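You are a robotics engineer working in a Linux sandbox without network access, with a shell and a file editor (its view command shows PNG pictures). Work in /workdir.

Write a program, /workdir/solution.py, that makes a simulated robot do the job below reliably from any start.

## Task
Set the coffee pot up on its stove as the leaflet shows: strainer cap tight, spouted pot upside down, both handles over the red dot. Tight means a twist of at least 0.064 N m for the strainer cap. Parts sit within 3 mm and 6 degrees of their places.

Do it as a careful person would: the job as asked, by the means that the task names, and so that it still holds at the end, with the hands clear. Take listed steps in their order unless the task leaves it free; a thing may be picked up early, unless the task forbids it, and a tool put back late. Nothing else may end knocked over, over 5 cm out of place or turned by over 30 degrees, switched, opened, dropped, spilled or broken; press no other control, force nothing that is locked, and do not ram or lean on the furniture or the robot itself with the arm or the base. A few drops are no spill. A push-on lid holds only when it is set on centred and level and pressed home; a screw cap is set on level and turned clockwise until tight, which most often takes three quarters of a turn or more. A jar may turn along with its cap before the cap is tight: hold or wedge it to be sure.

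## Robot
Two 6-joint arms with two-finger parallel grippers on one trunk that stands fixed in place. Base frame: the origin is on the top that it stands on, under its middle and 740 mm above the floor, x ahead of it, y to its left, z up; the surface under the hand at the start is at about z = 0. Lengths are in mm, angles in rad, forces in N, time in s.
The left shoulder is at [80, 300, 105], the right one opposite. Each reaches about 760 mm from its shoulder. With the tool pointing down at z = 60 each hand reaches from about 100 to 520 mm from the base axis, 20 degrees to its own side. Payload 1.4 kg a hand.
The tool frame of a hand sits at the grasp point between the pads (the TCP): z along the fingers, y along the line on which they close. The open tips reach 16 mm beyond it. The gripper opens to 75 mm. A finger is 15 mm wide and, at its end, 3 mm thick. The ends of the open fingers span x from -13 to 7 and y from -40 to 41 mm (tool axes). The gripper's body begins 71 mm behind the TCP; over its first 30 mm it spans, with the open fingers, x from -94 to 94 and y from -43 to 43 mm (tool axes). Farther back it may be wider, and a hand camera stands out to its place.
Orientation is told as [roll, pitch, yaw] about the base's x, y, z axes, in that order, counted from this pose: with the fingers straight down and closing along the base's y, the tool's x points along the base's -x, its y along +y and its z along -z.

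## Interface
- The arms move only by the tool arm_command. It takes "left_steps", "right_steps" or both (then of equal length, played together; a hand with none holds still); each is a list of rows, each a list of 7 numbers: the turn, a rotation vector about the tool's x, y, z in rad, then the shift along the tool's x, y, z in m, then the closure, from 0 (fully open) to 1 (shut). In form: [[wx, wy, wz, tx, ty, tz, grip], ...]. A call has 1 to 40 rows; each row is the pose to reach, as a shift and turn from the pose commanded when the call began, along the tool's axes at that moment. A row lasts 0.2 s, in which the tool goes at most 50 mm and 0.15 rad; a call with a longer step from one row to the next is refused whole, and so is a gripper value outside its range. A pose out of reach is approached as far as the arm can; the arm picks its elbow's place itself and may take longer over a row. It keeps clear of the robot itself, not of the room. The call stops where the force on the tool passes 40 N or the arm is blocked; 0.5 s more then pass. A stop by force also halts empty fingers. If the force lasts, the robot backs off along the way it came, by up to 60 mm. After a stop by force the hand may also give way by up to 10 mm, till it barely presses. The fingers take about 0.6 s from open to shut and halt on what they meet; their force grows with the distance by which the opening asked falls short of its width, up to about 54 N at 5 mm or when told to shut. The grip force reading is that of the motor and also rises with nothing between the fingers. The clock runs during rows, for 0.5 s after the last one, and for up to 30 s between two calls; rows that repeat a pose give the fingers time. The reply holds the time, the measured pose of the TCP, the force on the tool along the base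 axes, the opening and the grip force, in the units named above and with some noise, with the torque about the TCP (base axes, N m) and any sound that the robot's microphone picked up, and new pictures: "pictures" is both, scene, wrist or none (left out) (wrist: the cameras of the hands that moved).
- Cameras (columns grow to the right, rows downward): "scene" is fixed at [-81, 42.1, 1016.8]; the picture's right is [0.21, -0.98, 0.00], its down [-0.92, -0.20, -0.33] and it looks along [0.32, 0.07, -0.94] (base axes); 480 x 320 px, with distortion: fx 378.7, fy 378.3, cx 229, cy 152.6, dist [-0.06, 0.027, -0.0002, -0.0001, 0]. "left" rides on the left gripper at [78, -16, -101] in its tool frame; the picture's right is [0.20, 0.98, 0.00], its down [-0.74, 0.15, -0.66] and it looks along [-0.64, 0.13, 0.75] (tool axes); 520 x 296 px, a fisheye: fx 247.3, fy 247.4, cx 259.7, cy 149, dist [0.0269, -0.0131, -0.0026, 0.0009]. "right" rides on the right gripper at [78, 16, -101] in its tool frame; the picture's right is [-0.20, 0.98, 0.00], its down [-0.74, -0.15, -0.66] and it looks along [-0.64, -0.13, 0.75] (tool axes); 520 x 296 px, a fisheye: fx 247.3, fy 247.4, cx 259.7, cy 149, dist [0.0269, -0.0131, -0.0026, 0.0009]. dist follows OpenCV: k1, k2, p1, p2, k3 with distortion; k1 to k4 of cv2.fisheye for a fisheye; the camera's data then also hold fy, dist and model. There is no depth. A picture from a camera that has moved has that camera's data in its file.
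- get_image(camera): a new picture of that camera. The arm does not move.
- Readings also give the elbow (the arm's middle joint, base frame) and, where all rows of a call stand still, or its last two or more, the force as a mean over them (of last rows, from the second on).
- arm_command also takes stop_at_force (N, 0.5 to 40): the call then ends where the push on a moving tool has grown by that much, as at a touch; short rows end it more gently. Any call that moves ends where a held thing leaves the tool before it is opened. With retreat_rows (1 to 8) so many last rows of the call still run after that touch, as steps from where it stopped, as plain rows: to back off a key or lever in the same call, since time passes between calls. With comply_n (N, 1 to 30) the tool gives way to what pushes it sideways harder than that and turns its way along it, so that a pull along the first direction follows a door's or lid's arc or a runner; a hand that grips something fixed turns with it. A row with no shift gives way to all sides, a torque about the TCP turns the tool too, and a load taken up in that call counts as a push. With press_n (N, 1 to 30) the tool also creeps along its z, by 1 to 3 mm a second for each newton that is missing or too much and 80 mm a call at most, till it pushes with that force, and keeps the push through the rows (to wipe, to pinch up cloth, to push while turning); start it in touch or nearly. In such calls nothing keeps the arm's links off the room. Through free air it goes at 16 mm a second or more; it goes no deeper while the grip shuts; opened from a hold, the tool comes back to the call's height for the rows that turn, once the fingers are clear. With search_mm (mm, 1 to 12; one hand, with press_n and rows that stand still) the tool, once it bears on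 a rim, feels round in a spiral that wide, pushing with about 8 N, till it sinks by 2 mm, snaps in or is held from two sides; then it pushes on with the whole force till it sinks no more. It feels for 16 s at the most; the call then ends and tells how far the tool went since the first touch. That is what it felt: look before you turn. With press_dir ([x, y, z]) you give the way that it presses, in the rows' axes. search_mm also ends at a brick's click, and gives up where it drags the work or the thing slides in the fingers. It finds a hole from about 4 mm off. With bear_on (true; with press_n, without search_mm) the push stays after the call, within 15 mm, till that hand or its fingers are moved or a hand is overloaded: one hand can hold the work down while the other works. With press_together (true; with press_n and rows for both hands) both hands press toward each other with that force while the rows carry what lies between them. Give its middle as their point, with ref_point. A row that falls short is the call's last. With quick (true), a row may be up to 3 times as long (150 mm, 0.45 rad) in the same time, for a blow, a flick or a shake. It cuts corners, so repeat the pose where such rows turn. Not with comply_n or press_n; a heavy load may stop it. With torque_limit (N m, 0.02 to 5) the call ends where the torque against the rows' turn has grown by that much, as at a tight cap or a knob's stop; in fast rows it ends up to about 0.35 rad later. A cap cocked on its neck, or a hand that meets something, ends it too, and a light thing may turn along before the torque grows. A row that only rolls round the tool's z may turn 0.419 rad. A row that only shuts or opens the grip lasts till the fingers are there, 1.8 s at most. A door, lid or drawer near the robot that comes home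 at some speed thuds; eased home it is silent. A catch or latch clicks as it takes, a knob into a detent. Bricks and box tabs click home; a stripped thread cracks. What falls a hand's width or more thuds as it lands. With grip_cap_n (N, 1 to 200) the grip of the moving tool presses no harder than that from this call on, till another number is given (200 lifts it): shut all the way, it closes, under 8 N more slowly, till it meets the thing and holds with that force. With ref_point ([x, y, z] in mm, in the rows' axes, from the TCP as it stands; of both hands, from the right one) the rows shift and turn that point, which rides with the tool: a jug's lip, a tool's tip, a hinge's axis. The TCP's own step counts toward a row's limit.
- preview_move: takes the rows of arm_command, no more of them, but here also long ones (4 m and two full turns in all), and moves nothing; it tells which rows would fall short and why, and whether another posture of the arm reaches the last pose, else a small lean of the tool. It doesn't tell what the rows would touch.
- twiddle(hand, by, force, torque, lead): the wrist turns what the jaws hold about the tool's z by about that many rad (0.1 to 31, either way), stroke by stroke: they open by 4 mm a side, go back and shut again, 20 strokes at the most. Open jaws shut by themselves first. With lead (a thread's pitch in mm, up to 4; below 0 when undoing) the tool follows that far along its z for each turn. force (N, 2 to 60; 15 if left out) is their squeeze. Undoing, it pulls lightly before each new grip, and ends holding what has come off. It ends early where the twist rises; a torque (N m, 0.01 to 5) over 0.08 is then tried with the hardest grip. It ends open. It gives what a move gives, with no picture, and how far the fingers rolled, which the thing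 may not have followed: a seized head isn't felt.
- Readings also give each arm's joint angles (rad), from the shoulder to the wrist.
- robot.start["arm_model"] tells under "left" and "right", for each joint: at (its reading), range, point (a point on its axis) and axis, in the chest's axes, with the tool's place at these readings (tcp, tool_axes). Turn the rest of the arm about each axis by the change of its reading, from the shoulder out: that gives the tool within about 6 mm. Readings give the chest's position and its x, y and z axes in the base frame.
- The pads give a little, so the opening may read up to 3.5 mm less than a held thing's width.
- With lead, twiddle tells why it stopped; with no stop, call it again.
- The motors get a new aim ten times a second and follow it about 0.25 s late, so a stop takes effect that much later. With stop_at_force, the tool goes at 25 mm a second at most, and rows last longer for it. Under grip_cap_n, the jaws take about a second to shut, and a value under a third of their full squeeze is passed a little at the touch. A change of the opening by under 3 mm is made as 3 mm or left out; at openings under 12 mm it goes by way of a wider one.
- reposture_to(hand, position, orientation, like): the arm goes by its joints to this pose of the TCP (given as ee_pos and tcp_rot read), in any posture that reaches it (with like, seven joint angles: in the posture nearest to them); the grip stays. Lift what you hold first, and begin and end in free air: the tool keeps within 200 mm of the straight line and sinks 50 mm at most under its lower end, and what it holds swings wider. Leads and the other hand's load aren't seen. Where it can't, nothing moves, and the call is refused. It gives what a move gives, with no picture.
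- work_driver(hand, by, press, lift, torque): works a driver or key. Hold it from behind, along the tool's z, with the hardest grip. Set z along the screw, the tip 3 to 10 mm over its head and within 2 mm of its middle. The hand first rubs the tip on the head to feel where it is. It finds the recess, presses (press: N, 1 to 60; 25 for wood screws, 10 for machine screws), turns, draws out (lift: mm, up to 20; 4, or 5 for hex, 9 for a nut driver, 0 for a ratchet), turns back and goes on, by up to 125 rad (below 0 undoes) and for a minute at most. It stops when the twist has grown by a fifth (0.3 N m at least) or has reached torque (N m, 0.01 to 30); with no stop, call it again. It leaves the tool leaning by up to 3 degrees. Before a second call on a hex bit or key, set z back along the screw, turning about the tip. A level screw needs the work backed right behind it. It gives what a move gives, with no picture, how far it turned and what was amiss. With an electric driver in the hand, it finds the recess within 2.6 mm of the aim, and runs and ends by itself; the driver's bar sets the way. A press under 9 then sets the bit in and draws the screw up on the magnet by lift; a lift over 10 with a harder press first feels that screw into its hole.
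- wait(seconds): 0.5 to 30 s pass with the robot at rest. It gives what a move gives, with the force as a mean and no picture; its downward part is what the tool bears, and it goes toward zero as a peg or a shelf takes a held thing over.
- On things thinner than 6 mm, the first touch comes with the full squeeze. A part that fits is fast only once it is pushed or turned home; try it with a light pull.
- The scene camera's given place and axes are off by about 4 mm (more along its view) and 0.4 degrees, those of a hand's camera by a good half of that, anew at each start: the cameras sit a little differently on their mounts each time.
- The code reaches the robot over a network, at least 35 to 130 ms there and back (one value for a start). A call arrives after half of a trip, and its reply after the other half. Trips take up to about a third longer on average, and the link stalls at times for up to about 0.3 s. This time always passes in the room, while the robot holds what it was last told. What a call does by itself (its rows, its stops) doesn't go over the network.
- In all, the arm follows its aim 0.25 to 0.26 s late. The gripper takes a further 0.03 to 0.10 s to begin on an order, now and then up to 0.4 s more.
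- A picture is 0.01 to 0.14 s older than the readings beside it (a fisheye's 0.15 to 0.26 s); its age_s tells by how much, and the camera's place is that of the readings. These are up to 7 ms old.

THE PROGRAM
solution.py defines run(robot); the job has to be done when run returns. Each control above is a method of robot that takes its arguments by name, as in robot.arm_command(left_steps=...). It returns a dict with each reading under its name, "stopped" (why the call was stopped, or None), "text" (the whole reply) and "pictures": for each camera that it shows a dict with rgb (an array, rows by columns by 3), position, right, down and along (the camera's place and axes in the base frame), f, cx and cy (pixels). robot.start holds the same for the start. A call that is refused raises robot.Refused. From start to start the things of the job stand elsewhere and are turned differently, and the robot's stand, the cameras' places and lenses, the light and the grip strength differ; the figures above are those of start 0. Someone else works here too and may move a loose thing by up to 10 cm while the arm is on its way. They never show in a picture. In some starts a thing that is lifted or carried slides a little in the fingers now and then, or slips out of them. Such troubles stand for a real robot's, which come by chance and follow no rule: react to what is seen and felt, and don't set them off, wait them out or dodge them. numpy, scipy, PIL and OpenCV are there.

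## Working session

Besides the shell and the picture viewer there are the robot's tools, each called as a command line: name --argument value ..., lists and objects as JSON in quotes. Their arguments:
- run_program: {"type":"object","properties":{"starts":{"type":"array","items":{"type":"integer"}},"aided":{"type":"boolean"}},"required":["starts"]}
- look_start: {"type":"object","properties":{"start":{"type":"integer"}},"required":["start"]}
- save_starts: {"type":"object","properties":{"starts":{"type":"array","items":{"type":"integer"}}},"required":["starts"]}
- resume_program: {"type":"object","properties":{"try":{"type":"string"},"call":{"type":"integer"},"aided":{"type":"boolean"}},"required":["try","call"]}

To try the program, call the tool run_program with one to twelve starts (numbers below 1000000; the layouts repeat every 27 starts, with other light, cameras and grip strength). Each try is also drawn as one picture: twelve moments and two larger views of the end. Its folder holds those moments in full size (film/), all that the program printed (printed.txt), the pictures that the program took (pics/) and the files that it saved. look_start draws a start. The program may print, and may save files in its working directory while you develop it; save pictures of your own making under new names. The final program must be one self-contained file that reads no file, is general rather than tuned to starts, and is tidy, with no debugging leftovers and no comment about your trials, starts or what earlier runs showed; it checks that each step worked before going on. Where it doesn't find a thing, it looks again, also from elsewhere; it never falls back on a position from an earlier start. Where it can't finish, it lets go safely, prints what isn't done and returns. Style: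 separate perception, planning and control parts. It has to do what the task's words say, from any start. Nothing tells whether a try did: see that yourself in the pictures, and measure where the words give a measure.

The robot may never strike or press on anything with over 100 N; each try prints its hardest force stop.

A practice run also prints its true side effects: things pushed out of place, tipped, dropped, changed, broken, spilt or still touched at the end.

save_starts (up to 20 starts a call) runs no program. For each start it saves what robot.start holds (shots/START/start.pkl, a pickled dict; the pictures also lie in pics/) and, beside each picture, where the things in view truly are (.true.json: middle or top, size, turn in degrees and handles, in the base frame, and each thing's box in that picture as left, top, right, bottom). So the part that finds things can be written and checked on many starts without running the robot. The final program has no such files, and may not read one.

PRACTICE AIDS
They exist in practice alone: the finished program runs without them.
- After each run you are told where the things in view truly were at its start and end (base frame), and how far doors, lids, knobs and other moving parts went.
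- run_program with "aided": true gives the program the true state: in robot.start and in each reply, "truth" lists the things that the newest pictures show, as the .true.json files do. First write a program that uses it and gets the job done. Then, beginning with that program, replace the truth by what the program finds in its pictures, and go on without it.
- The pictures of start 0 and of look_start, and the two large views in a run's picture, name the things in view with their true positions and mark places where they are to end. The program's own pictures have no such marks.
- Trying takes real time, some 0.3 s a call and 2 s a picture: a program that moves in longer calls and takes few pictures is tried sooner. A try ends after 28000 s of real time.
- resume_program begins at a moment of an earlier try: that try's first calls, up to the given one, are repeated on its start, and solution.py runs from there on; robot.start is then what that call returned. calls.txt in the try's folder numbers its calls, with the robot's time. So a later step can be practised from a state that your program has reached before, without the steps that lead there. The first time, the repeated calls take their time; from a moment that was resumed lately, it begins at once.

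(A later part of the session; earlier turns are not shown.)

```bash
cd /workdir && cat src/3_perception.py src/4_tracking.py
```

```text
# ======================================================================================
# Perception: pictures
# ======================================================================================

def ramp(values, start, end):
    return np.clip((values - start) / (end - start), 0, 1)


def sample(image, pixels, outside=0.0):
    pixels = np.asarray(pixels, np.float32)
    rows = pixels.reshape(len(pixels), -1, 2)
    return cv2.remap(image, rows[..., 0], rows[..., 1], cv2.INTER_LINEAR,
                     borderValue=outside).reshape(pixels.shape[:-1])


class Picture:
    """A picture with its lens, balanced on the colour of the table."""

    def __init__(self, data, usual_wood=None):
        axes = np.array([data["right"], data["down"], data["along"]], float).T
        self.pose = pose(data["position"], Rotation.from_matrix(axes).as_matrix())
        self.focal = np.array([data["f"], data.get("fy", data["f"])])
        self.centre = np.array([data["cx"], data["cy"]])
        self.distortion = np.array(data.get("dist", np.zeros(5)), float)
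        self.is_fisheye = data.get("model") == "fisheye"
        rgb = np.asarray(data["rgb"], np.float32) + 4
        self.wood = self.table_colour(rgb, usual_wood)
        self.balanced = rgb / self.wood
        red, green, blue = np.moveaxis(self.balanced * np.float32([165, 135, 95]), -1, 0)
        self.channels = [(red + 2 * green + blue) / 4, red - blue, red - green, blue.copy()]
        self.usable = np.ones(rgb.shape[:2], np.float32)
        if self.is_fisheye:
            rows, columns = np.indices(rgb.shape[:2])
            self.usable[np.hypot(columns - self.centre[0], rows - self.centre[1]) > 250] = 0

    @staticmethod
    def table_colour(rgb, usual):
        red, green, blue = np.moveaxis(rgb, -1, 0)
        tint, hue = (red - blue) / (red + blue), (green - blue) / np.maximum(red - blue, 1)
        wood = (tint > 0.13) & (tint < 0.45) & (hue > 0.48) & (hue < 0.9) & (green > 70)
        if wood.mean() < 0.05:
            return np.float32([169, 139, 99]) if usual is None else usual
        return np.median(rgb[wood], axis=0)

    def pixels(self, points):
        """Where points, given in the camera's frame, show; far outside where they cannot."""
        x, y, z = np.moveaxis(points, -1, 0)
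        k = self.distortion
        if self.is_fisheye:
            radius = np.hypot(x, y) + 1e-9
            angle = np.arctan2(radius, z)
            square = angle ** 2
            scale = angle * (1 + square * (k[0] + square * (k[1] + square * (k[2] + square * k[3])))) / radius
            flat, is_seen = np.stack([x * scale, y * scale], -1), angle < 1.4
        else:
            x, y = x / np.maximum(z, 1), y / np.maximum(z, 1)
            square = x * x + y * y
            scale = 1 + square * (k[0] + square * (k[1] + square * k[4]))
            flat = np.stack([x * scale + 2 * k[2] * x * y + k[3] * (square + 2 * x * x),
                             y * scale + 2 * k[3] * x * y + k[2] * (square + 2 * y * y)], -1)
            is_seen = square < 2.2
        return np.where(is_seen[..., None], flat * self.focal + self.centre, -999.0)

    def project(self, points):
        return self.pixels(carry(inverse(self.pose), points))

    def mask_hull(self, points, grow=0):
        """Marks the hull of points, given in the camera's frame, as of no use."""
        pixels = self.pixels(points)
        pixels = pixels[pixels[:, 0] > -900]
        if len(pixels) > 2:
            hull = cv2.convexHull(np.round(pixels).astype(np.int32))
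            cv2.fillConvexPoly(self.usable, hull, 0)
            if grow:
                cv2.polylines(self.usable, [hull], True, 0, 2 * grow)

    def mask_balls(self, balls):
        for *centre, radius in balls:
            centre = carry(inverse(self.pose), centre)
            if centre[2] > 1.5 * radius:
                self.mask_hull(centre + ring(radius, 0, 10))

    def mask_solids(self, solids):
        for solid in solids:
            self.mask_hull(carry(inverse(self.pose), solid.outline()))

    def mask_fingers(self, tool_in_camera, opening):
        for side, k in itertools.product((-1, 1), range(len(FINGER_PROFILE) - 1)):
            corners = [(x, side * (opening / 2 + y), z) for z, back, front, thick in FINGER_PROFILE[k:k + 2]
                       for x in (back, front) for y in (0, thick)]
            self.mask_hull(carry(tool_in_camera, corners), grow=4)
        self.mask_hull(carry(tool_in_camera, lattice((-98, 10), range(-70, 71, 20), (-66, -90))))

    def materials(self):
        """For each material, from -1 to 1 how well a pixel agrees with it; 0 where hidden."""
        red, green, blue = np.moveaxis(np.log(cv2.GaussianBlur(self.balanced, (0, 0), 0.5)), -1, 0)
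        light, cold = green, blue - red
        reddish = red - green + 0.35 * cold
        metal = ramp(cold, 0.2, 0.4)
        brown = ramp(reddish, 0.02, 0.06) * ramp(light, -0.1, -0.35) * ramp(cold, 0.48, 0.36)
        black = ramp(light, -0.35, -0.75)
        brass = ramp(cold, -0.05, -0.28) * ramp(reddish, 0.1, 0.03)
        chances = {
            "metal": metal, "thin metal": ramp(cold, 0.04, 0.2), "bright metal": metal * ramp(light, -0.55, -0.25),
            "brown": brown, "black": black, "dark grey": np.maximum(black, metal * ramp(light, -0.1, -0.4)) * (1 - brown),
            "brass": brass, "red": ramp(reddish, 0.12, 0.24),
            "wood": ramp(cold, 0.32, 0.14) * (1 - black) * ramp(reddish, 0.09, 0.05) * (1 - 0.5 * brass)}
        return {name: ((2 * chance - 1) * self.usable).astype(np.float32)
                for name, chance in chances.items()}


# ======================================================================================
# Perception: finding things by their colours
# ======================================================================================

Find = namedtuple("Find", "score x y yaw")


def find(picture, materials, patches, area, step, turns, strictness=0.5, count=1):
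    """The best places on the table, within (x0, y0, x1, y1), for a set of coloured patches."""
    margin = int(max(norm(points[:, :2]).max() for _, points in patches) / step) + 2
    xs, ys = np.arange(area[0], area[2], step), np.arange(area[1], area[3], step)
    grid = np.stack(np.meshgrid(area[0] + step * np.arange(-margin, len(xs) + margin),
                                area[1] + step * np.arange(-margin, len(ys) + margin), [0.0],
                                indexing="ij"), -1)[:, :, 0]
    layers = {(material, z): sample(materials[material], picture.project(grid + (0, 0, z)))
              for material, points in patches for z in set(points[:, 2])}
    best, best_yaw = np.full((len(xs), len(ys)), -1.0), np.zeros((len(xs), len(ys)))
    for yaw in np.arange(turns) * 2 * pi / turns:
        agreements = []
        for material, points in patches:
            cells = np.round(carry(upright(yaw=yaw), points) / step).astype(int) + margin
            agreements.append(sum(layers[material, z][i:i + len(xs), j:j + len(ys)]
                                  for (i, j, _), z in zip(cells, points[:, 2])) / len(points))
        score = (1 - strictness) * np.mean(agreements, 0) + strictness * np.min(agreements, 0)
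        best_yaw[score > best] = yaw
        best = np.maximum(best, score)
    best = cv2.GaussianBlur(best, (0, 0), 0.7)
    finds = []
    for _ in range(count):
        i, j = np.unravel_index(best.argmax(), best.shape)
        finds.append(Find(float(best[i, j]), xs[i], ys[j], best_yaw[i, j]))
        best[np.hypot(*np.meshgrid(xs - xs[i], ys - ys[j], indexing="ij")) < 45] = -1
    return finds


# ======================================================================================
# Perception: fitting a thing's edges in a close picture
# ======================================================================================

# pose: the thing in the camera's frame. information, pull: the normal equations of a twist
# from that pose. met: how many edge points were found, and support: their share. surprise: the
# squared distance from the guess, in standard deviations. slopes: how a twist moves the points.
Fit = namedtuple("Fit", "pose information pull met support surprise slopes has_handle")

# These edges show only against some backgrounds or from close by, so they count for no support.
FAINT = ("foot", "close", "flank")


class Outline:
    """The points on a thing's edges that can be seen from an eye, in the thing's frame."""

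    def __init__(self, edges, eye, is_on_table):
        parts = []
        for group, edge in enumerate(edges):
            points, outward = edge.points, edge.outward
            if edge.side in ("rod", "flank"):
                outward = unit(np.cross(edge.tangent, eye - points)) * outward.sum(1)[:, None]
                points = points + outward
            view = unit(eye - points)
            facing = (view * unit(outward)).sum(1)
            is_seen = {"far": facing < -0.02, "near": facing > 0.05, "foot": (facing > 0.05) & (not is_on_table),
                       "close": norm(eye - points) < 170}.get(edge.side, facing < 2)
            if edge.side not in ("rod", "flank", "arch"):
                is_seen &= (view * np.cross(outward, edge.tangent)).sum(1) > 0.1
            labels = np.tile([group, edge.channel, edge.look, edge.side in FAINT, edge.side == "rod"], (len(points), 1))
            points = points + edge.drift * facing[:, None] * outward
            parts.append(np.hstack([points, outward, edge.tangent, labels])[is_seen])
        self.rows = np.vstack(parts)

    def keep(self, which):
        self.rows = self.rows[which]

    @property
    def points(self):
        return self.rows[:, :3]

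    @property
    def groups(self):
        return self.rows[:, 9].astype(int)

    @property
    def is_faint(self):
        return self.rows[:, 12] > 0

    @property
    def is_handle(self):
        return self.rows[:, 13] > 0

    def is_grey_on_grey(self, picture, pixels, normals):
        """Which points of a metal rim have no warm colour on either side, and so cannot show."""
        sides = [sample(picture.channels[WARMTH], pixels + offset * normals) for offset in (-3, 3)]
        return (self.rows[:, 10] == WARMTH) & (np.maximum(*sides) < 28)

    def trace(self, picture, in_camera):
        """The points' pixels, their normals, and how a twist moves them along these."""
        points = carry(in_camera, self.points)
        pixels = picture.pixels(points)
        slopes = np.stack([picture.pixels(points + 0.1 * axis) - pixels for axis in in_camera[:3, :3].T], -1) * 10
        along = unit(np.einsum("nij,nj->ni", slopes, self.rows[:, 6:9]))
        normals = along[:, ::-1] * (1, -1)
        normals *= np.sign(np.einsum("ni,nij,nj->n", normals, slopes, self.rows[:, 3:6]))[:, None]
        shifts = np.einsum("ni,nij->nj", normals, slopes)
        return pixels, normals, np.hstack([shifts, np.cross(self.points, shifts)])

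    def steps(self, picture, pixels, normals, reach):
        """Offsets along the normals, and at each the step in the picture that the edge should make."""
        offsets = np.arange(-reach - 3, reach + 3.1, 0.5)
        spots = (pixels[:, None, None] + offsets[:, None, None] * normals[:, None, None]
                 + np.array([[-1], [0], [1]]) * (normals[:, ::-1] * (1, -1))[:, None, None])
        profiles = np.array([sample(channel, spots).mean(-1) for channel in picture.channels[:BLUE]])
        slopes = 2 * gaussian_filter1d(profiles, 1.4, order=1)
        own, looks = (self.rows[:, 10].astype(int), np.arange(len(spots))), self.rows[:, 11:12]
        change = np.hypot(slopes[BRIGHTNESS], 0.7 * slopes[WARMTH])
        before = np.pad(maximum_filter1d(change, 11), ((0, 0), (11, 0)))[:, :-11]
        steps = np.select([looks == DARK_LINE, looks == END_OF_SMOOTH],
                          [6 * gaussian_filter1d(profiles[own], 1.8, order=2), (change - 2) * ramp(before, 7, 3.5)],
                          looks * slopes[own])
        return offsets[6:-6], (steps * (sample(picture.usable, spots[:, :, 1]) > 0.99))[:, 6:-6]


def best_twist(offsets, steps, slopes, spread):
    """Searches, by ever closer random draws, for the twist that lays the most points on edges."""
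    random = np.random.default_rng(0)
    merit = np.clip(steps / 9, 0, 1)
    root = np.linalg.cholesky(spread + 1e-10 * np.eye(6))
    slopes = slopes @ root
    draws = np.vstack([np.zeros(6), 1.3 * random.normal(size=(2500, 6))])
    for blur in (3, 2, 1.5, 1, 0.5):
        cells = np.round((slopes @ draws.T - offsets[0]) * 2).astype(int).clip(-1, len(offsets))
        table = np.pad(gaussian_filter1d(merit, blur, axis=1), ((0, 0), (0, 1)))
        scores = np.take_along_axis(table, cells, 1).sum(0) - 0.25 * (draws ** 2).sum(1)
        best = draws[np.argsort(-scores)[:25]]
        jitter = random.multivariate_normal(np.zeros(6), 0.4 * np.cov(best.T) + 1e-4 * np.eye(6), 500)
        draws = np.vstack([best, np.repeat(best, 20, 0) + jitter])
    return root @ draws[0]


def nearest_edges(offsets, steps):
    """For each point the offset of the best step near it, and whether there is one."""
    rows = np.arange(len(steps))
    inner = steps[:, 1:-1]
    is_peak = (inner >= steps[:, :-2]) & (inner > steps[:, 2:]) & (inner > 3.5)
    peak = np.argmax(is_peak * inner * np.exp(-0.5 * (offsets[1:-1] / 1.2) ** 2), 1)
    before, top, after = (steps[rows, peak + k] for k in range(3))
    fine = 0.25 * (before - after) / np.minimum(before - 2 * top + after, -1e-6)
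    return np.where(is_peak[rows, peak], offsets[peak + 1] + fine, 9.0), is_peak[rows, peak]


def edge_biases(groups, normals):
    """How far, in pixels, each edge as a whole may seem grown, shifted or flattened."""
    x, y = normals.T
    shapes = np.column_stack([0.25 * np.ones_like(x), 0.15 * normals, 0.2 * (x * x - y * y), 0.4 * x * y])
    return np.hstack([shapes * (groups == group)[:, None] for group in np.unique(groups)] + [0.1 * normals])


def fit_edges(picture, outline, guess, spread):
    """Fits an outline, from a guess of its pose in the camera with a covariance."""
    pixels, normals, slopes = outline.trace(picture, guess)
    doubt = np.sqrt(np.einsum("ni,ij,nj->n", slopes, spread, slopes).max())
    fitted = guess
    if doubt > 0.5:
        reach = int(min(3.5 * doubt + 2, 20))
        fitted = guess @ from_twist(best_twist(*outline.steps(picture, pixels, normals, reach), slopes, spread))
    for tolerance in (1.5, 1.0, 0.6, 0.45, 0.45):
        pixels, normals, slopes = outline.trace(picture, fitted)
        misses, is_found = nearest_edges(*outline.steps(picture, pixels, normals, 3))
        weights = is_found / (1 + (misses / tolerance) ** 2) / 0.6 ** 2
        columns = np.hstack([slopes, edge_biases(outline.groups, normals)])
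        normal = (columns.T * weights) @ np.column_stack([columns, misses])
        side = np.linalg.solve(normal[6:, 6:-1] + np.eye(len(normal) - 6), normal[6:])
        reduced = normal[:6] - normal[:6, 6:-1] @ side
        information, pull = reduced[:, :6], reduced[:, -1]
        moved = to_twist(inverse(guess) @ fitted)
        twist = np.linalg.solve(np.eye(6) + spread @ information, spread @ pull - moved)
        fitted, pull = fitted @ from_twist(twist), pull - information @ twist
    moved = to_twist(inverse(guess) @ fitted)
    surprise = moved @ np.linalg.solve(spread + 1e-10 * np.eye(6), moved)
    is_shown = (sample(picture.usable, pixels) > 0.99) & ~outline.is_faint
    is_met = is_shown & (np.abs(misses) < 0.8)
    is_due = is_met | (is_shown & ~outline.is_grey_on_grey(picture, pixels, normals))
    support = is_met.sum() / max(is_due.sum(), 0.45 * is_shown.sum(), 10)
    has_handle = (is_met & outline.is_handle).sum() >= max(0.6 * (is_shown & outline.is_handle).sum(), 11)
    return Fit(fitted, information, pull, (np.abs(misses) < 0.8).sum(), support, surprise, slopes[is_shown], has_handle)


def pixels_between(fit, other):
    """How far apart two fits of a thing lay the greater part of its edges."""
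    return np.percentile(np.abs(fit.slopes @ to_twist(inverse(fit.pose) @ other.pose)), 80)


# ======================================================================================
# Perception: the estimate of where everything truly is
# ======================================================================================

def spread_of(across, up, tilt, yaw):
    return np.array([across, across, up, tilt, tilt, yaw])


JOINT_PLAY = np.array([0.002, 0.002, 0.002, 0.004, 0.004, 0.004])
ARM_ERRORS = {
    "base": spread_of(15, 6, 0.015, 0.012), "camera": np.array([2, 2, 2, 0.004, 0.004, 0.004]),
    "offset": np.array([0.03, 0.03, 0.03, 0.05, 0.05, 0.05]), "play": JOINT_PLAY,
    "gain": np.full(6, 0.003), "sag": np.array([0, 0.004, 0.004, 0.01, 0.01, 0.01])}


def gravity_torques(tool, points, axes):
    """Roughly what the arm's own weight puts on each joint, in N m."""
    centres = np.array([(points[1] + points[2]) / 2, (points[2] + points[3]) / 2, points[3], points[4],
                        0.6 * points[5] + 0.4 * tool[:3, 3]])
    weights = np.array([0.01, 0.009, 0.004, 0.004, 0.008])
    beyond = np.triu(np.ones((6, 5)), -1) * weights
    levers = beyond @ centres - beyond.sum(1)[:, None] * points
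    return levers[:, 0] * axes[:, 1] - levers[:, 1] * axes[:, 0]


class World:
    """A Kalman filter over the arms' errors and the things' poses.

    Each thing is kept in the frame of its parent: the table (None), a hand or another thing.
    """

    def __init__(self):
        names = [(hand, kind) for hand in HANDS for kind in ARM_ERRORS] + list(THINGS)
        self.slot = {name: slice(6 * k, 6 * k + 6) for k, name in enumerate(names)}
        self.covariance = np.zeros((6 * len(names), 6 * len(names)))
        self.joints, self.parent, self.value = {}, {}, {}
        for hand, kind in names[:-len(THINGS)]:
            self.value[hand, kind] = np.zeros(6)
            self.loosen((hand, kind), ARM_ERRORS[kind])
        for hand in HANDS:
            self.parent[hand, "base"], self.value[hand, "base"] = None, pose(FOOT[hand])
            self.parent[hand, "camera"], self.value[hand, "camera"] = hand, CAMERA_IN_TOOL[hand]
        for hand in HANDS:
            # Straight ahead of its foot an arm reads its position within a few millimetres.
            ahead = pose(FOOT[hand] + (300, 0, 90), DOWN)
            self.joints[hand] = joints_for(hand, ahead)
            self.correct(hand, None, ahead, np.diag([1, 1, 1, 0, 0, 0]) / 3 ** 2)

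    # --- reading the estimate

    def things(self):
        return [name for name in THINGS if name in self.parent]

    def is_loose(self, name):
        return name in self.parent and self.parent[name] is None

    def held_by(self, hand):
        return next((name for name in self.things() if self.parent[name] == hand), None)

    def with_riders(self, name):
        """A thing and all that it carries."""
        return [name] + [rider for other in self.things() if self.parent[other] == name
                         for rider in self.with_riders(other)]

    def joint_terms(self, hand, q):
        return {"offset": 1.0, "play": 1.0, "gain": q - (0, 0.3, 1.3, 1.2, pi / 2, 0),
                "sag": gravity_torques(*arm_chain(hand, q))}

    def joint_error(self, hand, q):
        return sum(term * self.value[hand, kind] for kind, term in self.joint_terms(hand, q).items())

    def tool_at(self, hand, q):
        """The true pose of the tool at these joint readings."""
        return self.value[hand, "base"] @ pose(-FOOT[hand]) @ tool_pose(hand, q + self.joint_error(hand, q))

    def joints_at(self, hand, tool):
        """The joint readings at which the tool truly has this pose."""
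        true = joints_for(hand, pose(FOOT[hand]) @ inverse(self.value[hand, "base"]) @ tool)
        return true - self.joint_error(hand, true - self.value[hand, "offset"])

    def pose_of(self, name):
        if name is None:
            return np.eye(4)
        if name in HANDS:
            return self.tool_at(name, self.joints[name])
        return self.pose_of(self.parent[name]) @ self.value[name]

    def slopes_of(self, name):
        """How the errors of the estimate twist a frame, in its own axes."""
        if name is None:
            return np.zeros((6, len(self.covariance)))
        if name in HANDS:
            q = self.joints[name]
            true = q + self.joint_error(name, q)
            tool = tool_pose(name, true)
            slopes = adjoint(inverse(tool) @ pose(FOOT[name])) @ self.slopes_of((name, "base"))
            by_joint = np.kron(np.eye(2), tool[:3, :3].T) @ jacobian(name, true)
            for kind, term in self.joint_terms(name, q).items():
                slopes[:, self.slot[name, kind]] = by_joint * term
            return slopes
        slopes = adjoint(inverse(self.value[name])) @ self.slopes_of(self.parent[name])
        slopes[:, self.slot[name]] += np.eye(6)
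        return slopes

    def relative(self, name, seen_from):
        """The pose of one frame in another, with its slopes."""
        between = inverse(self.pose_of(seen_from)) @ self.pose_of(name)
        return between, self.slopes_of(name) - adjoint(inverse(between)) @ self.slopes_of(seen_from)

    def doubt(self, name, seen_from):
        slopes = self.relative(name, seen_from)[1]
        return slopes @ self.covariance @ slopes.T

    # --- changing it

    def slack(self, name, spread):
        """The covariance of a small move: by the tool's axes for a held thing, by the table's for a loose one."""
        axes = np.eye(4)
        if name in THINGS and self.parent[name] in HANDS:
            axes = inverse(self.value[name])
        elif name in THINGS and self.parent[name] is None:
            axes = pose(rotation=self.value[name][:3, :3].T)
        return covariance_in(axes, np.diag(np.square(spread)))

    def loosen(self, name, spread):
        self.covariance[self.slot[name], self.slot[name]] += self.slack(name, spread)

    def put(self, name, parent, local, spread):
        """Forgets what was known of a thing's pose and starts anew."""
        self.parent[name], self.value[name] = parent, local
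        self.covariance[self.slot[name]] = self.covariance[:, self.slot[name]] = 0
        self.loosen(name, spread)

    def hand_over(self, name, parent):
        """From now on the thing moves with another parent."""
        local, slopes = self.relative(name, parent)
        change = np.eye(len(self.covariance))
        change[self.slot[name]] = slopes
        self.covariance = change @ self.covariance @ change.T
        self.parent[name], self.value[name] = parent, local

    def rest(self, name, height, play):
        """Takes in that a part stands level on its parent, at a height and about on its axis."""
        seated = upright(z=height, yaw=yaw_of(self.value[name]))
        self.correct(name, self.parent[name], seated, np.diag(spread_of(play, 0.25, 0.003, np.inf) ** -2))

    def move_joints(self, hand, q):
        """Takes in new readings. The play in a joint is renewed as it turns."""
        kept = np.exp(-np.abs(q - self.joints[hand]) / 0.15)
        slot = self.slot[hand, "play"]
        self.joints[hand] = q
        self.value[hand, "play"] = self.value[hand, "play"] * kept
        self.covariance[slot] *= kept[:, None]
        self.covariance[:, slot] *= kept
        self.loosen((hand, "play"), JOINT_PLAY * np.sqrt(1 - kept ** 2))

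    def correct(self, name, seen_from, measured, information, pull=np.zeros(6)):
        """Takes in a measurement of one frame's pose in another."""
        total = np.zeros(len(self.covariance))
        for _ in range(3):
            between, slopes = self.relative(name, seen_from)
            miss = to_twist(inverse(between) @ measured) + slopes @ total
            shared = self.covariance @ slopes.T
            gain = shared @ np.linalg.inv(np.eye(6) + information @ slopes @ shared)
            change = gain @ (information @ miss + pull) - total
            total += change
            for key, value in self.value.items():
                step = change[self.slot[key]]
                self.value[key] = value @ from_twist(step) if value.ndim == 2 else value + step
        self.covariance -= gain @ information @ shared.T
        self.covariance = (self.covariance + self.covariance.T) / 2
```

```bash
cd /workdir && cat src/5_eyes.py
```

```text
# ======================================================================================
# Perception: from pictures to the estimate
# ======================================================================================

TABLE_AREA = (-200, -860, 760, 860)
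TABLE_SPOTS = lattice(range(-60, 661, 20), range(-700, 701, 20), [0])
SEARCH_ORDER = {"stove": 0.48, "burner": 0.28, "boiler": 0.45, "pot": 0.45, "basket": 0.4, "cap": 0.38}

# How a thing may move unnoticed, and from how many pixels on that is believed.
SLID_IN_FINGERS, PUSHED_ON_SEAT = (np.array([2.5, 0.3, 3, 0.015, 0.1, 0.06]), 1.0), (spread_of(3, 4, 0.1, 0.12), 2.0)


def on_table(across, yaw):
    """The doubt about a thing that stands on the table."""
    return spread_of(across, 0.05, 0.0005, yaw)


# A part that has fallen lies flat on the table, or on or against something low.
FLAT, PROPPED = on_table(60, 0.6), spread_of(60, 8, 0.2, 0.6)


def trust(fit):
    return 0.0 if fit is None or fit.surprise > 30 else fit.support


class Eyes:
    """Keeps the estimate up to date from pictures."""

    def __init__(self, world):
        self.world = world
        self.opening = dict.fromkeys(HANDS, FULL_OPENING)
        self.wood = {}
        self.leaflet = None
        self.fixtures = MAST + ARM_STANDS
        self.confirmed, self.fallen = set(), set()
        self.mistakes, self.ghosts = [], {}
        self.lost_at = np.array([300.0, 0.0, 0.0])
        self.barred = {hand: [] for hand in HANDS}
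        self.table_points = [(0.0, 0.0), *(foot[:2] for foot in FOOT.values())]

    def balls_of(self, hand):
        return arm_balls(hand, self.world.joints[hand], finger_balls(self.opening[hand]), self.world.pose_of(hand))

    def solids_of(self, name):
        frame = self.world.pose_of(name)
        return [solid.placed(frame) for solid in THINGS[name].solids]

    def obstacles(self, without):
        """The solids of the things. A part that is missed on the stove is kept clear of till it is found."""
        return ([solid for name in self.world.things() if name not in without for solid in self.solids_of(name)]
                + [solid for name, solids in self.ghosts.items() if name not in self.confirmed for solid in solids])

    def prepare(self, camera, data):
        """The picture, with what the fingers hide marked in it."""
        picture = Picture(data, self.wood.get(camera))
        self.wood[camera] = picture.wood
        if camera in HANDS:
            self.world.move_joints(camera, joints_for(camera, picture.pose @ inverse(CAMERA_IN_TOOL[camera])))
            picture.pose = self.world.pose_of((camera, "camera"))
            picture.mask_fingers(inverse(self.world.value[camera, "camera"]), self.opening[camera])
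        return picture

    def find_leaflet(self, picture):
        found = find(picture, self.materials_in(picture), LEAFLET_PATCHES, (-500, -1000, 1000, 1000), 12, 90, 0.2)[0]
        if found.score > 0.2:
            self.leaflet = upright(found.x, found.y, 0, found.yaw)
            # The wall is taken to be close behind the leaflet, unless the arms are farther back.
            balls = np.vstack([self.balls_of(hand) for hand in HANDS])
            depth = max(WALL_BEHIND_LEAFLET, (carry(inverse(self.leaflet), balls[:, :3])[:, 1] + balls[:, 3]).max() + 15)
            self.fixtures += [solid.placed(self.leaflet) for solid in LEAFLET_SOLIDS + [WALL.placed(upright(y=depth))]]

    def materials_in(self, picture, sought=None):
        """The materials in a picture, but for those of the robot, the leaflet and the other known parts."""
        usable = picture.usable.copy()
        picture.mask_solids(MAST + ARM_STANDS)
        for hand in HANDS:
            picture.mask_balls(self.balls_of(hand))
        if self.leaflet is not None:
            picture.mask_solids([solid.placed(self.leaflet) for solid in LEAFLET_SOLIDS])
        for name in set(self.world.things()) - {"stove", *self.world.with_riders(sought)}:
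            picture.mask_solids(self.solids_of(name))
        materials, picture.usable = picture.materials(), usable
        return materials

    def map_table(self, picture):
        """Notes and returns at which spots a picture shows bare table."""
        wood = sample(self.materials_in(picture)["wood"], picture.project(TABLE_SPOTS[:, None] + ring(20, 0, 12)))
        is_bare = wood.min(1) > 0.3
        is_near = (np.abs(TABLE_SPOTS - (270, 0, 0)) <= (210, 460, 0)).all(1)
        self.table_points += list(TABLE_SPOTS[is_bare & is_near, :2])
        return is_bare

    def is_on_table(self, spot, margin):
        things = [self.world.pose_of(name)[:2, 3] for name in self.confirmed if self.world.is_loose(name)]
        hull = cv2.convexHull(np.float32(self.table_points + things))
        return cv2.pointPolygonTest(hull, (float(spot[0]), float(spot[1])), True) > margin

    def finds(self, picture, name, kinds, area, step, count):
        """Where the colours tell of a thing within an area: scores, spots on the table, and postures."""
        materials, postures = self.materials_in(picture, name), [POSTURES[kind][0] for kind in kinds]
        if name in self.fallen:
            materials["wood"], postures = np.maximum(materials["wood"], materials["brown"]), POSTURES[name]
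        for posture in postures:
            patches = [(material, carry(posture.rest, points).round(1)) for material, points in posture.patches]
            turns = 180 // step if THINGS[name].has_yaw or is_lying(posture.rest) else 1
            for found in find(picture, materials, patches, area, step, turns, count=count):
                spot = upright(found.x, found.y, 0, found.yaw)
                if not self.is_taken(spot, name):
                    yield found.score, spot, posture

    def scan(self, picture, area, doubt, strictness):
        """Searches an area for the things that are not known yet. From afar the two cans look alike.

        Returns the scores and spots of the signs that are too faint to be believed.
        """
        fixtures, signs = SolidSet(self.fixtures), []
        for name in [name for name in SEARCH_ORDER if name not in self.world.things()]:
            kinds = CANS if name in CANS else [name]
            for score, spot, posture in sorted(self.finds(picture, name, kinds, area, 4, 5), key=lambda found: -found[0]):
                is_mistake = any(other in kinds and norm(wrong - spot[:2, 3]) < 30 for other, wrong in self.mistakes)
                if is_mistake or fixtures.distances(carry(spot, [(0, 0, 30)])).min() < 10:
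                    continue
                if score > strictness * SEARCH_ORDER[name]:
                    self.world.put(name, None, spot @ posture.rest, on_table(doubt, 0.12))
                    break
                signs.append((score, spot[:3, 3]))
        return signs

    def lose(self, name):
        """Takes in that a thing is not where it was. A part may have fallen."""
        self.confirmed.discard(name)
        self.fallen |= {name} & set(PARTS)
        self.ghosts.pop(name, None)
        self.lost_at = self.world.pose_of(name)[:3, 3]

    def forget(self, name):
        """Gives up a thing's place. It is not taken to be there again, and the part under it is in doubt."""
        self.mistakes.append((name, middle_of(name, self.world.pose_of(name))[:2]))
        if self.world.parent[name] in PARTS:
            self.lose(self.world.parent[name])
        for lost in reversed(self.world.with_riders(name)):
            if self.world.parent[lost] is not None:
                self.lose(lost)
                self.ghosts[lost] = self.solids_of(lost)
            del self.world.parent[lost]

    def unevenness(self, picture, name):
        """How mottled a can's top is: the boiler is open there, the pot shows its flat bottom."""
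        points = np.vstack([ring(radius, 60, radius) for radius in range(3, 25, 3)])
        pixels = picture.project(carry(self.world.pose_of(name), points))
        is_shown = sample(picture.usable, pixels) > 0.99
        if is_shown.mean() < 0.3:
            return np.nan
        light = np.log(sample(cv2.GaussianBlur(picture.channels[BLUE], (0, 0), 1), pixels, 1.0))[is_shown]
        x, y, _ = points[is_shown].T
        terms = np.column_stack([x ** 0, x, y, x * x, x * y, y * y])
        return np.abs(light - terms @ np.linalg.lstsq(terms, light, rcond=None)[0]).mean()

    def outline_of(self, name, picture, in_camera):
        """The thing's edges that nothing hides."""
        eye = inverse(in_camera)[:3, 3]
        outline = Outline(posture_of(name, picture.pose @ in_camera).edges, eye, self.world.is_loose(name))
        points = carry(picture.pose @ in_camera, outline.points)
        is_hidden = sample(picture.usable, picture.project(points)) < 0.5 if len(points) else np.zeros(0, bool)
        for solid in THINGS[name].solids:
            is_hidden |= solid.hides(outline.points, eye, -1.5)
        for other in set(self.world.things()) - {name}:
            for solid in self.solids_of(other):
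                is_hidden |= solid.hides(points, picture.pose[:3, 3], 0.5)
        outline.keep(~is_hidden)
        return outline

    def fit(self, name, picture, guess, spread):
        outline = self.outline_of(name, picture, guess)
        if (~outline.is_faint).sum() < 12 or norm(guess[:3, 3]) > 450:
            return None
        fit = fit_edges(picture, outline, guess, spread)
        return fit if len(fit.slopes) else None

    def observe(self, hand, picture, wanted):
        """Fits what a hand's picture shows, and searches for the wanted things. Returns those found."""
        world, seen = self.world, set()
        for name in dict.fromkeys([*wanted, *(name for name in THINGS if name in self.confirmed)]):
            if world.parent[name] is not None:
                is_seen = self.follow(hand, picture, name, may_have_slipped=name in wanted)
            else:
                is_sure = (name not in self.fallen - self.confirmed
                           and np.trace(world.doubt(name, (hand, "camera"))[:3, :3]) < 8 ** 2)
                is_seen = is_sure and self.follow(hand, picture, name)
                if not is_seen and (name in wanted or (is_sure and self.is_gone(hand, picture, name))):
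                    is_seen = self.seek(hand, picture, name)
            if is_seen:
                seen.add(name)
        return seen

    def fit_in_place(self, hand, picture, name, shift=np.zeros(6), sunk=0.0):
        """Fits a thing about where it is expected, or so much lower, allowing for a shift."""
        world, camera = self.world, (hand, "camera")
        picture.pose = world.pose_of(camera)
        spread = world.doubt(name, camera) + world.slack(name, shift)
        return self.fit(name, picture, world.relative(name, camera)[0] @ upright(z=-sunk), spread)

    def is_gone(self, hand, picture, name):
        """Whether a thing's place is in plain view, and the thing is not there."""
        fit = self.fit_in_place(hand, picture, name)
        return fit is not None and len(fit.slopes) > 30 and fit.support < 0.25

    def follow(self, hand, picture, name, may_have_slipped=False):
        """Corrects the estimate by a thing that is about where it is expected. Tells whether it is."""
        fit = self.fit_in_place(hand, picture, name)
        if may_have_slipped and fit is not None and trust(fit) < 0.8:
            is_held = self.world.parent[name] in HANDS
            shift, least = SLID_IN_FINGERS if is_held else PUSHED_ON_SEAT
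            fits = {sunk: self.fit_in_place(hand, picture, name, shift, sunk)
                    for sunk in np.arange(0, GRIP_DEPTH[name] if is_held and trust(fit) < 0.5 else 1, 5)}
            sunk, shifted = max(fits.items(), key=lambda item: trust(item[1]) - 0.004 * item[0])
            if trust(shifted) > max(trust(fit) + 0.2, 0.65):
                if trust(fit) == 0 or pixels_between(fit, shifted) > least:
                    self.world.value[name] = self.world.value[name] @ upright(z=-sunk)
                    self.world.loosen(name, shift)
                    fit = shifted
                elif trust(fit) < 0.5:
                    return True
        if trust(fit) < (0.38 if is_lying(self.world.pose_of(name)) else 0.5):
            return False
        self.world.correct(name, (hand, "camera"), fit.pose, fit.information, fit.pull)
        return True

    def finds_handle(self, hand, picture, name):
        """Whether a can's handle is made out. If it is not where it is expected, it is sought all round the can."""
        world, camera, leeway = self.world, (hand, "camera"), spread_of(1, 0, 0, 0.06)
        picture.pose = world.pose_of(camera)
        handle, turns = lattice(range(52, 85, 4), [0], [HANDLE_HEIGHT[name]]), np.arange(90) * pi / 45
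        pixels = picture.project([carry(world.pose_of(name) @ upright(yaw=turn), handle) for turn in turns])
        darkness = sample(self.materials_in(picture, name)["dark grey"], pixels).mean(1)
        for k in (0, darkness.argmax()):
            turned = upright(yaw=turns[k])
            fit = self.fit(name, picture, world.relative(name, camera)[0] @ turned,
                           world.doubt(name, camera) + world.slack(name, leeway * (k > 0)))
            if darkness[k] > 0 and trust(fit) > 0.6 and fit.has_handle:
                if k > 0:
                    world.value[name] = world.value[name] @ turned
                    world.loosen(name, leeway)
                    world.correct(name, camera, fit.pose, fit.information, fit.pull)
                return True
        return False

    def guesses(self, picture, name, reach=130):
        """Places round a thing's last one at which it may be: each with its posture, and the doubt about it."""
        last = self.world.pose_of(name)
        x, y, _ = middle_of(name, last)
        area = (x - reach, y - reach, x + reach, y + reach)
        for score, spot, posture in self.finds(picture, name, [name], area, 3, 3):
            if THINGS[name].has_yaw:
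                turns = [0]
            else:
                turns = np.arange(12) * pi / 6 if is_lying(posture.rest) else [yaw_of(last)]
            if score > 0.2:
                for turn, doubt in itertools.product(turns, (FLAT, PROPPED) if name in self.fallen else [FLAT]):
                    yield spot @ upright(yaw=turn) @ posture.rest, posture, doubt

    def seek(self, hand, picture, name):
        """Searches the table round a thing's last place for it, and fits it there."""
        world, camera, fits = self.world, (hand, "camera"), []
        picture.pose = world.pose_of(camera)
        for place, posture, doubt in self.guesses(picture, name):
            guess = inverse(picture.pose) @ place
            fit = self.fit(name, picture, guess, self.spread_after_find(name, camera, guess, posture, doubt))
            if fit and fit.support > 0.55 and fit.met >= 18:
                fits.append((fit.met * fit.support * (1 if doubt is FLAT else 0.8), fit, place, doubt))
        if fits:
            _, fit, place, doubt = max(fits, key=lambda entry: entry[0])
            miss = to_twist(inverse(world.relative(name, camera)[0]) @ fit.pose)
            expected = world.doubt(name, camera) + np.diag(spread_of(0.5, 2, 0.03, 0.03) ** 2)
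            if miss @ np.linalg.solve(expected, miss) > 16:
                world.put(name, None, place, doubt)
            world.correct(name, camera, fit.pose, fit.information, fit.pull)
        return bool(fits)

    def is_taken(self, spot, name):
        """Whether another thing is known to be over a spot. A fallen part may lie on the stove's board."""
        solids = [solid for other in self.world.things() if other != name and self.world.is_loose(other)
                  for solid in self.solids_of(other)]
        if name in self.fallen and "stove" in self.world.things():
            solids[0] = cylinder(28, 0, 67).placed(self.world.pose_of("stove"))
        return bool(solids) and SolidSet(solids).distances(carry(spot, [(0, 0, 10)])).min() < 12

    def spread_after_find(self, name, camera, guess, posture, doubt):
        """What stays of a doubt once it is known where in the picture a thing shows, and about how it is turned."""
        shown = pose(posture.patches[0][1].mean(0))
        ray, up = unit(inverse(guess @ shown)[:3, 3]), posture.rest[2, :3]
        across = (np.eye(3) - np.outer(ray, ray)) @ adjoint(inverse(shown))[:3]
        information = across.T @ across / 3 ** 2
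        information[3:, 3:] += np.outer(up, up) / (0.08 if THINGS[name].has_yaw else 0.16) ** 2
        spread = (covariance_in(inverse(guess), self.world.doubt(camera, None))
                  + covariance_in(inverse(posture.rest), np.diag(doubt ** 2)))
        return np.linalg.solve(np.eye(6) + spread @ information, spread)
```

```bash
cd /workdir && cat src/7_control.py
```

```text
# ======================================================================================
# Control
# ======================================================================================

# The most that a row moves: the TCP in mm, the tool and any joint in rad.
BRISK, CARRYING, GENTLE = (38, 0.125, 0.16), (22, 0.08, 0.11), (5, 0.04, 0.04)
MAX_ROWS = 40


class Lag:
    """How far each joint stays behind its command: by a bias, and by friction against its way."""

    def __init__(self):
        self.values = np.column_stack([[0, 0, 0.004, 0, 0, 0], [0.005, 0.009, 0.009, 0.008, 0.005, 0.006]])
        self.covariances = np.tile(np.diag([0.004, 0.002]) ** 2, (6, 1, 1))

    def expected(self, ways):
        return self.values[:, 0] - ways * self.values[:, 1]

    def loosen(self, bias):
        self.covariances += np.diag([bias, bias / 4]) ** 2

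    def learn(self, ways, lags, scatter):
        for j in np.nonzero(ways)[0]:
            row = np.array([1.0, -ways[j]])
            shared = self.covariances[j] @ row
            gain = shared / (row @ shared + scatter ** 2)
            self.values[j] += gain * np.clip(lags[j] - row @ self.values[j], -0.01, 0.01)
            self.covariances[j] -= np.outer(gain, shared)
        self.values[:, 1] = self.values[:, 1].clip(0.001, 0.03)


class Arm:
    """Drives one arm, so that its tool truly gets where it is sent."""

    def __init__(self, robot, eyes, hand):
        self.robot, self.eyes, self.world, self.hand = robot, eyes, eyes.world, hand
        self.lag = Lag()
        self.commanded = None
        self.closure = 0.0
        self.take(robot.start)

    @property
    def joints(self):
        return self.world.joints[self.hand]

    @property
    def tool(self):
        return self.world.pose_of(self.hand)

    @property
    def opening(self):
        return self.eyes.opening[self.hand]

    @property
    def resting_command(self):
        return self.joints - self.lag.expected(0)

    def take(self, reply):
        """Takes in the readings; the TCP's position is finer than the joint angles."""
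        q = np.array(reply[f"{self.hand}_joint angles"], float)[MOVING_JOINTS]
        miss = reply[f"{self.hand}_ee_pos"] - tool_pose(self.hand, q)[:3, 3]
        self.world.move_joints(self.hand, q + np.linalg.pinv(jacobian(self.hand, q)[:3]) @ miss)
        self.eyes.opening[self.hand] = float(reply[f"{self.hand}_gripper_width"])
        self.reply = reply

    def anchor(self):
        """Commands the pose that the arm has, so that its command is known."""
        self.commanded = tool_pose(self.hand, self.resting_command)
        angles = Rotation.from_matrix(self.commanded[:3, :3] @ DOWN).as_euler("xyz")
        try:
            self.take(self.robot.reposture_to(hand=self.hand, position=self.commanded[:3, 3].tolist(),
                                              orientation=angles.tolist()))
        except self.robot.Refused:
            self.lag.loosen(0.01)

    def play(self, commands, closures=None, **options):
        """Sends joint commands as rows."""
        if self.commanded is None:
            self.anchor()
        tools = [tool_pose(self.hand, q) for q in commands]
        closures = [self.closure] * len(tools) if closures is None else closures
        twists = [to_twist(inverse(self.commanded) @ tool) for tool in tools]
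        rows = [[*map(float, twist[3:]), *map(float, twist[:3] / 1000), float(closure)]
                for twist, closure in zip(twists, closures)]
        try:
            reply = self.robot.arm_command(**{f"{self.hand}_steps": rows}, **options)
        except self.robot.Refused as refusal:
            self.commanded = None
            raise Trouble(f"a move of the {self.hand} arm was refused: {refusal}") from refusal
        self.take(reply)
        self.commanded, self.closure = tools[-1], closures[-1]
        if "would meet" in reply["text"]:
            self.eyes.barred[self.hand].append(commands[-1])
        if reply["stopped"] or "out of reach" in reply["text"]:
            self.commanded = None
            raise Trouble(f"the {self.hand} arm was stopped: {reply['stopped'] or 'out of reach'}")

    def timed(self, waypoints, speed):
        """Splits joint waypoints into runs of rows, each with a soft start and end."""
        tools = [tool_pose(self.hand, q) for q in waypoints]
        twists = np.array([to_twist(inverse(a) @ b) for a, b in zip(tools, tools[1:])])
        steps = np.column_stack([norm(twists[:, :3]), norm(twists[:, 3:]), np.abs(np.diff(waypoints, axis=0)).max(1)])
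        clock = np.concatenate([[0], np.cumsum((steps / speed).max(1) + 1e-6)])
        runs = int(max(clock[-1] / (MAX_ROWS - 8), norm(twists[:, 3:]).sum() / 2.8)) + 1
        length = clock[-1] / runs
        count = next(n for n in range(1, MAX_ROWS) if self.paces(n).sum() >= length)
        times = np.cumsum(self.paces(count)) * length / self.paces(count).sum()
        return [np.column_stack([np.interp(run * length + times, clock, joint) for joint in waypoints.T])
                for run in range(runs)]

    @staticmethod
    def paces(count):
        return np.minimum(np.minimum(np.arange(1, count + 1), np.arange(count, 0, -1)) / 3, 1)

    def waypoints(self, tools):
        joints = [self.world.joints_at(self.hand, tool) for tool in tools]
        if not all(map(is_in_range, joints)):
            raise Trouble(f"a pose is out of the {self.hand} arm's reach")
        return np.array(joints)

    def leading(self, start, run):
        """Commands that lead each joint by its lag, and the way in which each joint turns last."""
        commands, ways, turning_point = [], np.zeros(6), start
        for q in run:
            has_moved = (np.abs(q - turning_point) > 0.0004) | ((q - turning_point) * ways > 0)
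            ways = np.where(has_moved, np.sign(q - turning_point), ways)
            turning_point = np.where(has_moved, q, turning_point)
            commands.append(q - self.lag.expected(ways))
        return commands, ways

    def follow(self, tools, speed, is_free=True, look=False):
        """Goes through true poses of the tool; at the end the joints slacken."""
        runs = self.timed(np.vstack([self.joints, self.waypoints(tools)]), speed)
        for run in runs:
            start = self.joints
            commands, ways = self.leading(start, run)
            self.play(commands + [commands[-1], commands[-1], run[-1] - self.lag.expected(0)],
                      **({"pictures": "wrist"} if look and run is runs[-1] else {}))
            if is_free:
                extent = min(norm(run[-1] - start), 0.5)
                self.lag.loosen(0.0004 + 0.004 * extent)
                self.lag.learn(ways, self.joints - commands[-1], 0.003 + 0.008 * extent)

    def go(self, tool, speed=GENTLE, **options):
        self.follow(straight_line(self.tool, tool), speed, **options)

    def press_along(self, tools, push):
        """Follows poses while pressing straight down with a force, which stays on.

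        Returns the clockwise twist that the hand then exerts, with the friction of its joints, in N m.
        """
        run = self.waypoints(tools)
        commands = [command + press_offset(self.hand, q, push) for command, q in zip(self.leading(run[0], run)[0], run)]
        self.play(self.ramp_to(commands[0]) + commands[1:] + commands[-1:] * 3)
        return self.reply[f"{self.hand}_wrist_torque"][2]

    def ramp_to(self, command):
        if self.commanded is None:
            self.anchor()
        start = joints_for(self.hand, self.commanded)
        return list(np.linspace(start, command, min(int(np.abs(command - start).max() / 0.025), 25) + 2)[1:])

    def relax(self):
        """Takes a push off."""
        self.play(self.ramp_to(self.resting_command))

    def set_opening(self, opening, rows=3, **options):
        closures = np.linspace(self.closure, 1 - np.clip(opening / FULL_OPENING, 0, 1), rows + 1)[1:].tolist()
        self.play([self.resting_command] * (rows + 2), closures + closures[-1:] * 2, **options)
        self.lag.loosen(0.002)

    def picture(self):
        """The hand's newest picture."""
        pictures = self.reply.get("pictures") or self.robot.get_image(camera=self.hand)["pictures"]
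        self.reply = {}
        return self.eyes.prepare(self.hand, pictures[self.hand])


class Crew:
    """Both arms, and what is known of the table."""

    def __init__(self, robot):
        self.robot = robot
        self.world = World()
        self.eyes = Eyes(self.world)
        self.arms = {hand: Arm(robot, self.eyes, hand) for hand in HANDS}
        self.last_picture = None

    def space(self, hand):
        return Space(self.eyes, hand).mind_other_arm(self.eyes)

    def nearest_hand(self, name):
        return min(HANDS, key=lambda hand: norm(self.world.pose_of(name)[:3, 3] - self.world.pose_of(hand)[:3, 3]))

    def travel(self, hand, tool, margin=ROUTE_MARGIN, look=False):
        """Goes to a pose round everything in the way; if need be, the other arm makes more room."""
        arm = self.arms[hand]
        try:
            route = self.space(hand).route(arm.tool, tool, margin)
        except Trouble:
            self.park(other_hand(hand), 1.3)
            route = self.space(hand).route(arm.tool, tool, margin / 2)
        arm.follow(route, CARRYING if self.world.held_by(hand) else BRISK, look=look)

    def park(self, hand, swing=0.5):
        """Draws an arm up and outward, out of the other one's way."""
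        arm, space = self.arms[hand], self.space(hand)
        tool = parking_place(space, swing)
        if norm(to_twist(inverse(arm.tool) @ tool)) > 30:
            try:
                route = space.route(arm.tool, tool, 25)
            except Trouble:
                route = space.route(arm.tool, tool, ROUTE_MARGIN / 2)
            arm.follow(route, BRISK)

    def look(self, hand, *wanted):
        """Takes in a picture of a hand's camera. Returns the things that were found in it."""
        self.last_picture = self.arms[hand].picture()
        return self.eyes.observe(hand, self.last_picture, wanted)

    def face(self, hand, point, margin, **choices):
        """Brings a hand's camera over a point. Tells whether that was possible."""
        self.park(other_hand(hand))
        tool = best_view(self.space(hand), point, margin, **choices)
        if tool is not None:
            self.travel(hand, tool, margin, look=True)
        return tool is not None

    def sees(self, hand, name):
        """Looks for a thing, which may show itself or by what it carries."""
        return bool(self.look(hand, name) & set(self.world.with_riders(name)))

    def view(self, hand, name, turn, margin):
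        """Goes to look at a thing from close by. Tells whether it was found."""
        return self.face(hand, middle_of(name, self.world.pose_of(name)), margin, turn=turn) and self.sees(hand, name)
```

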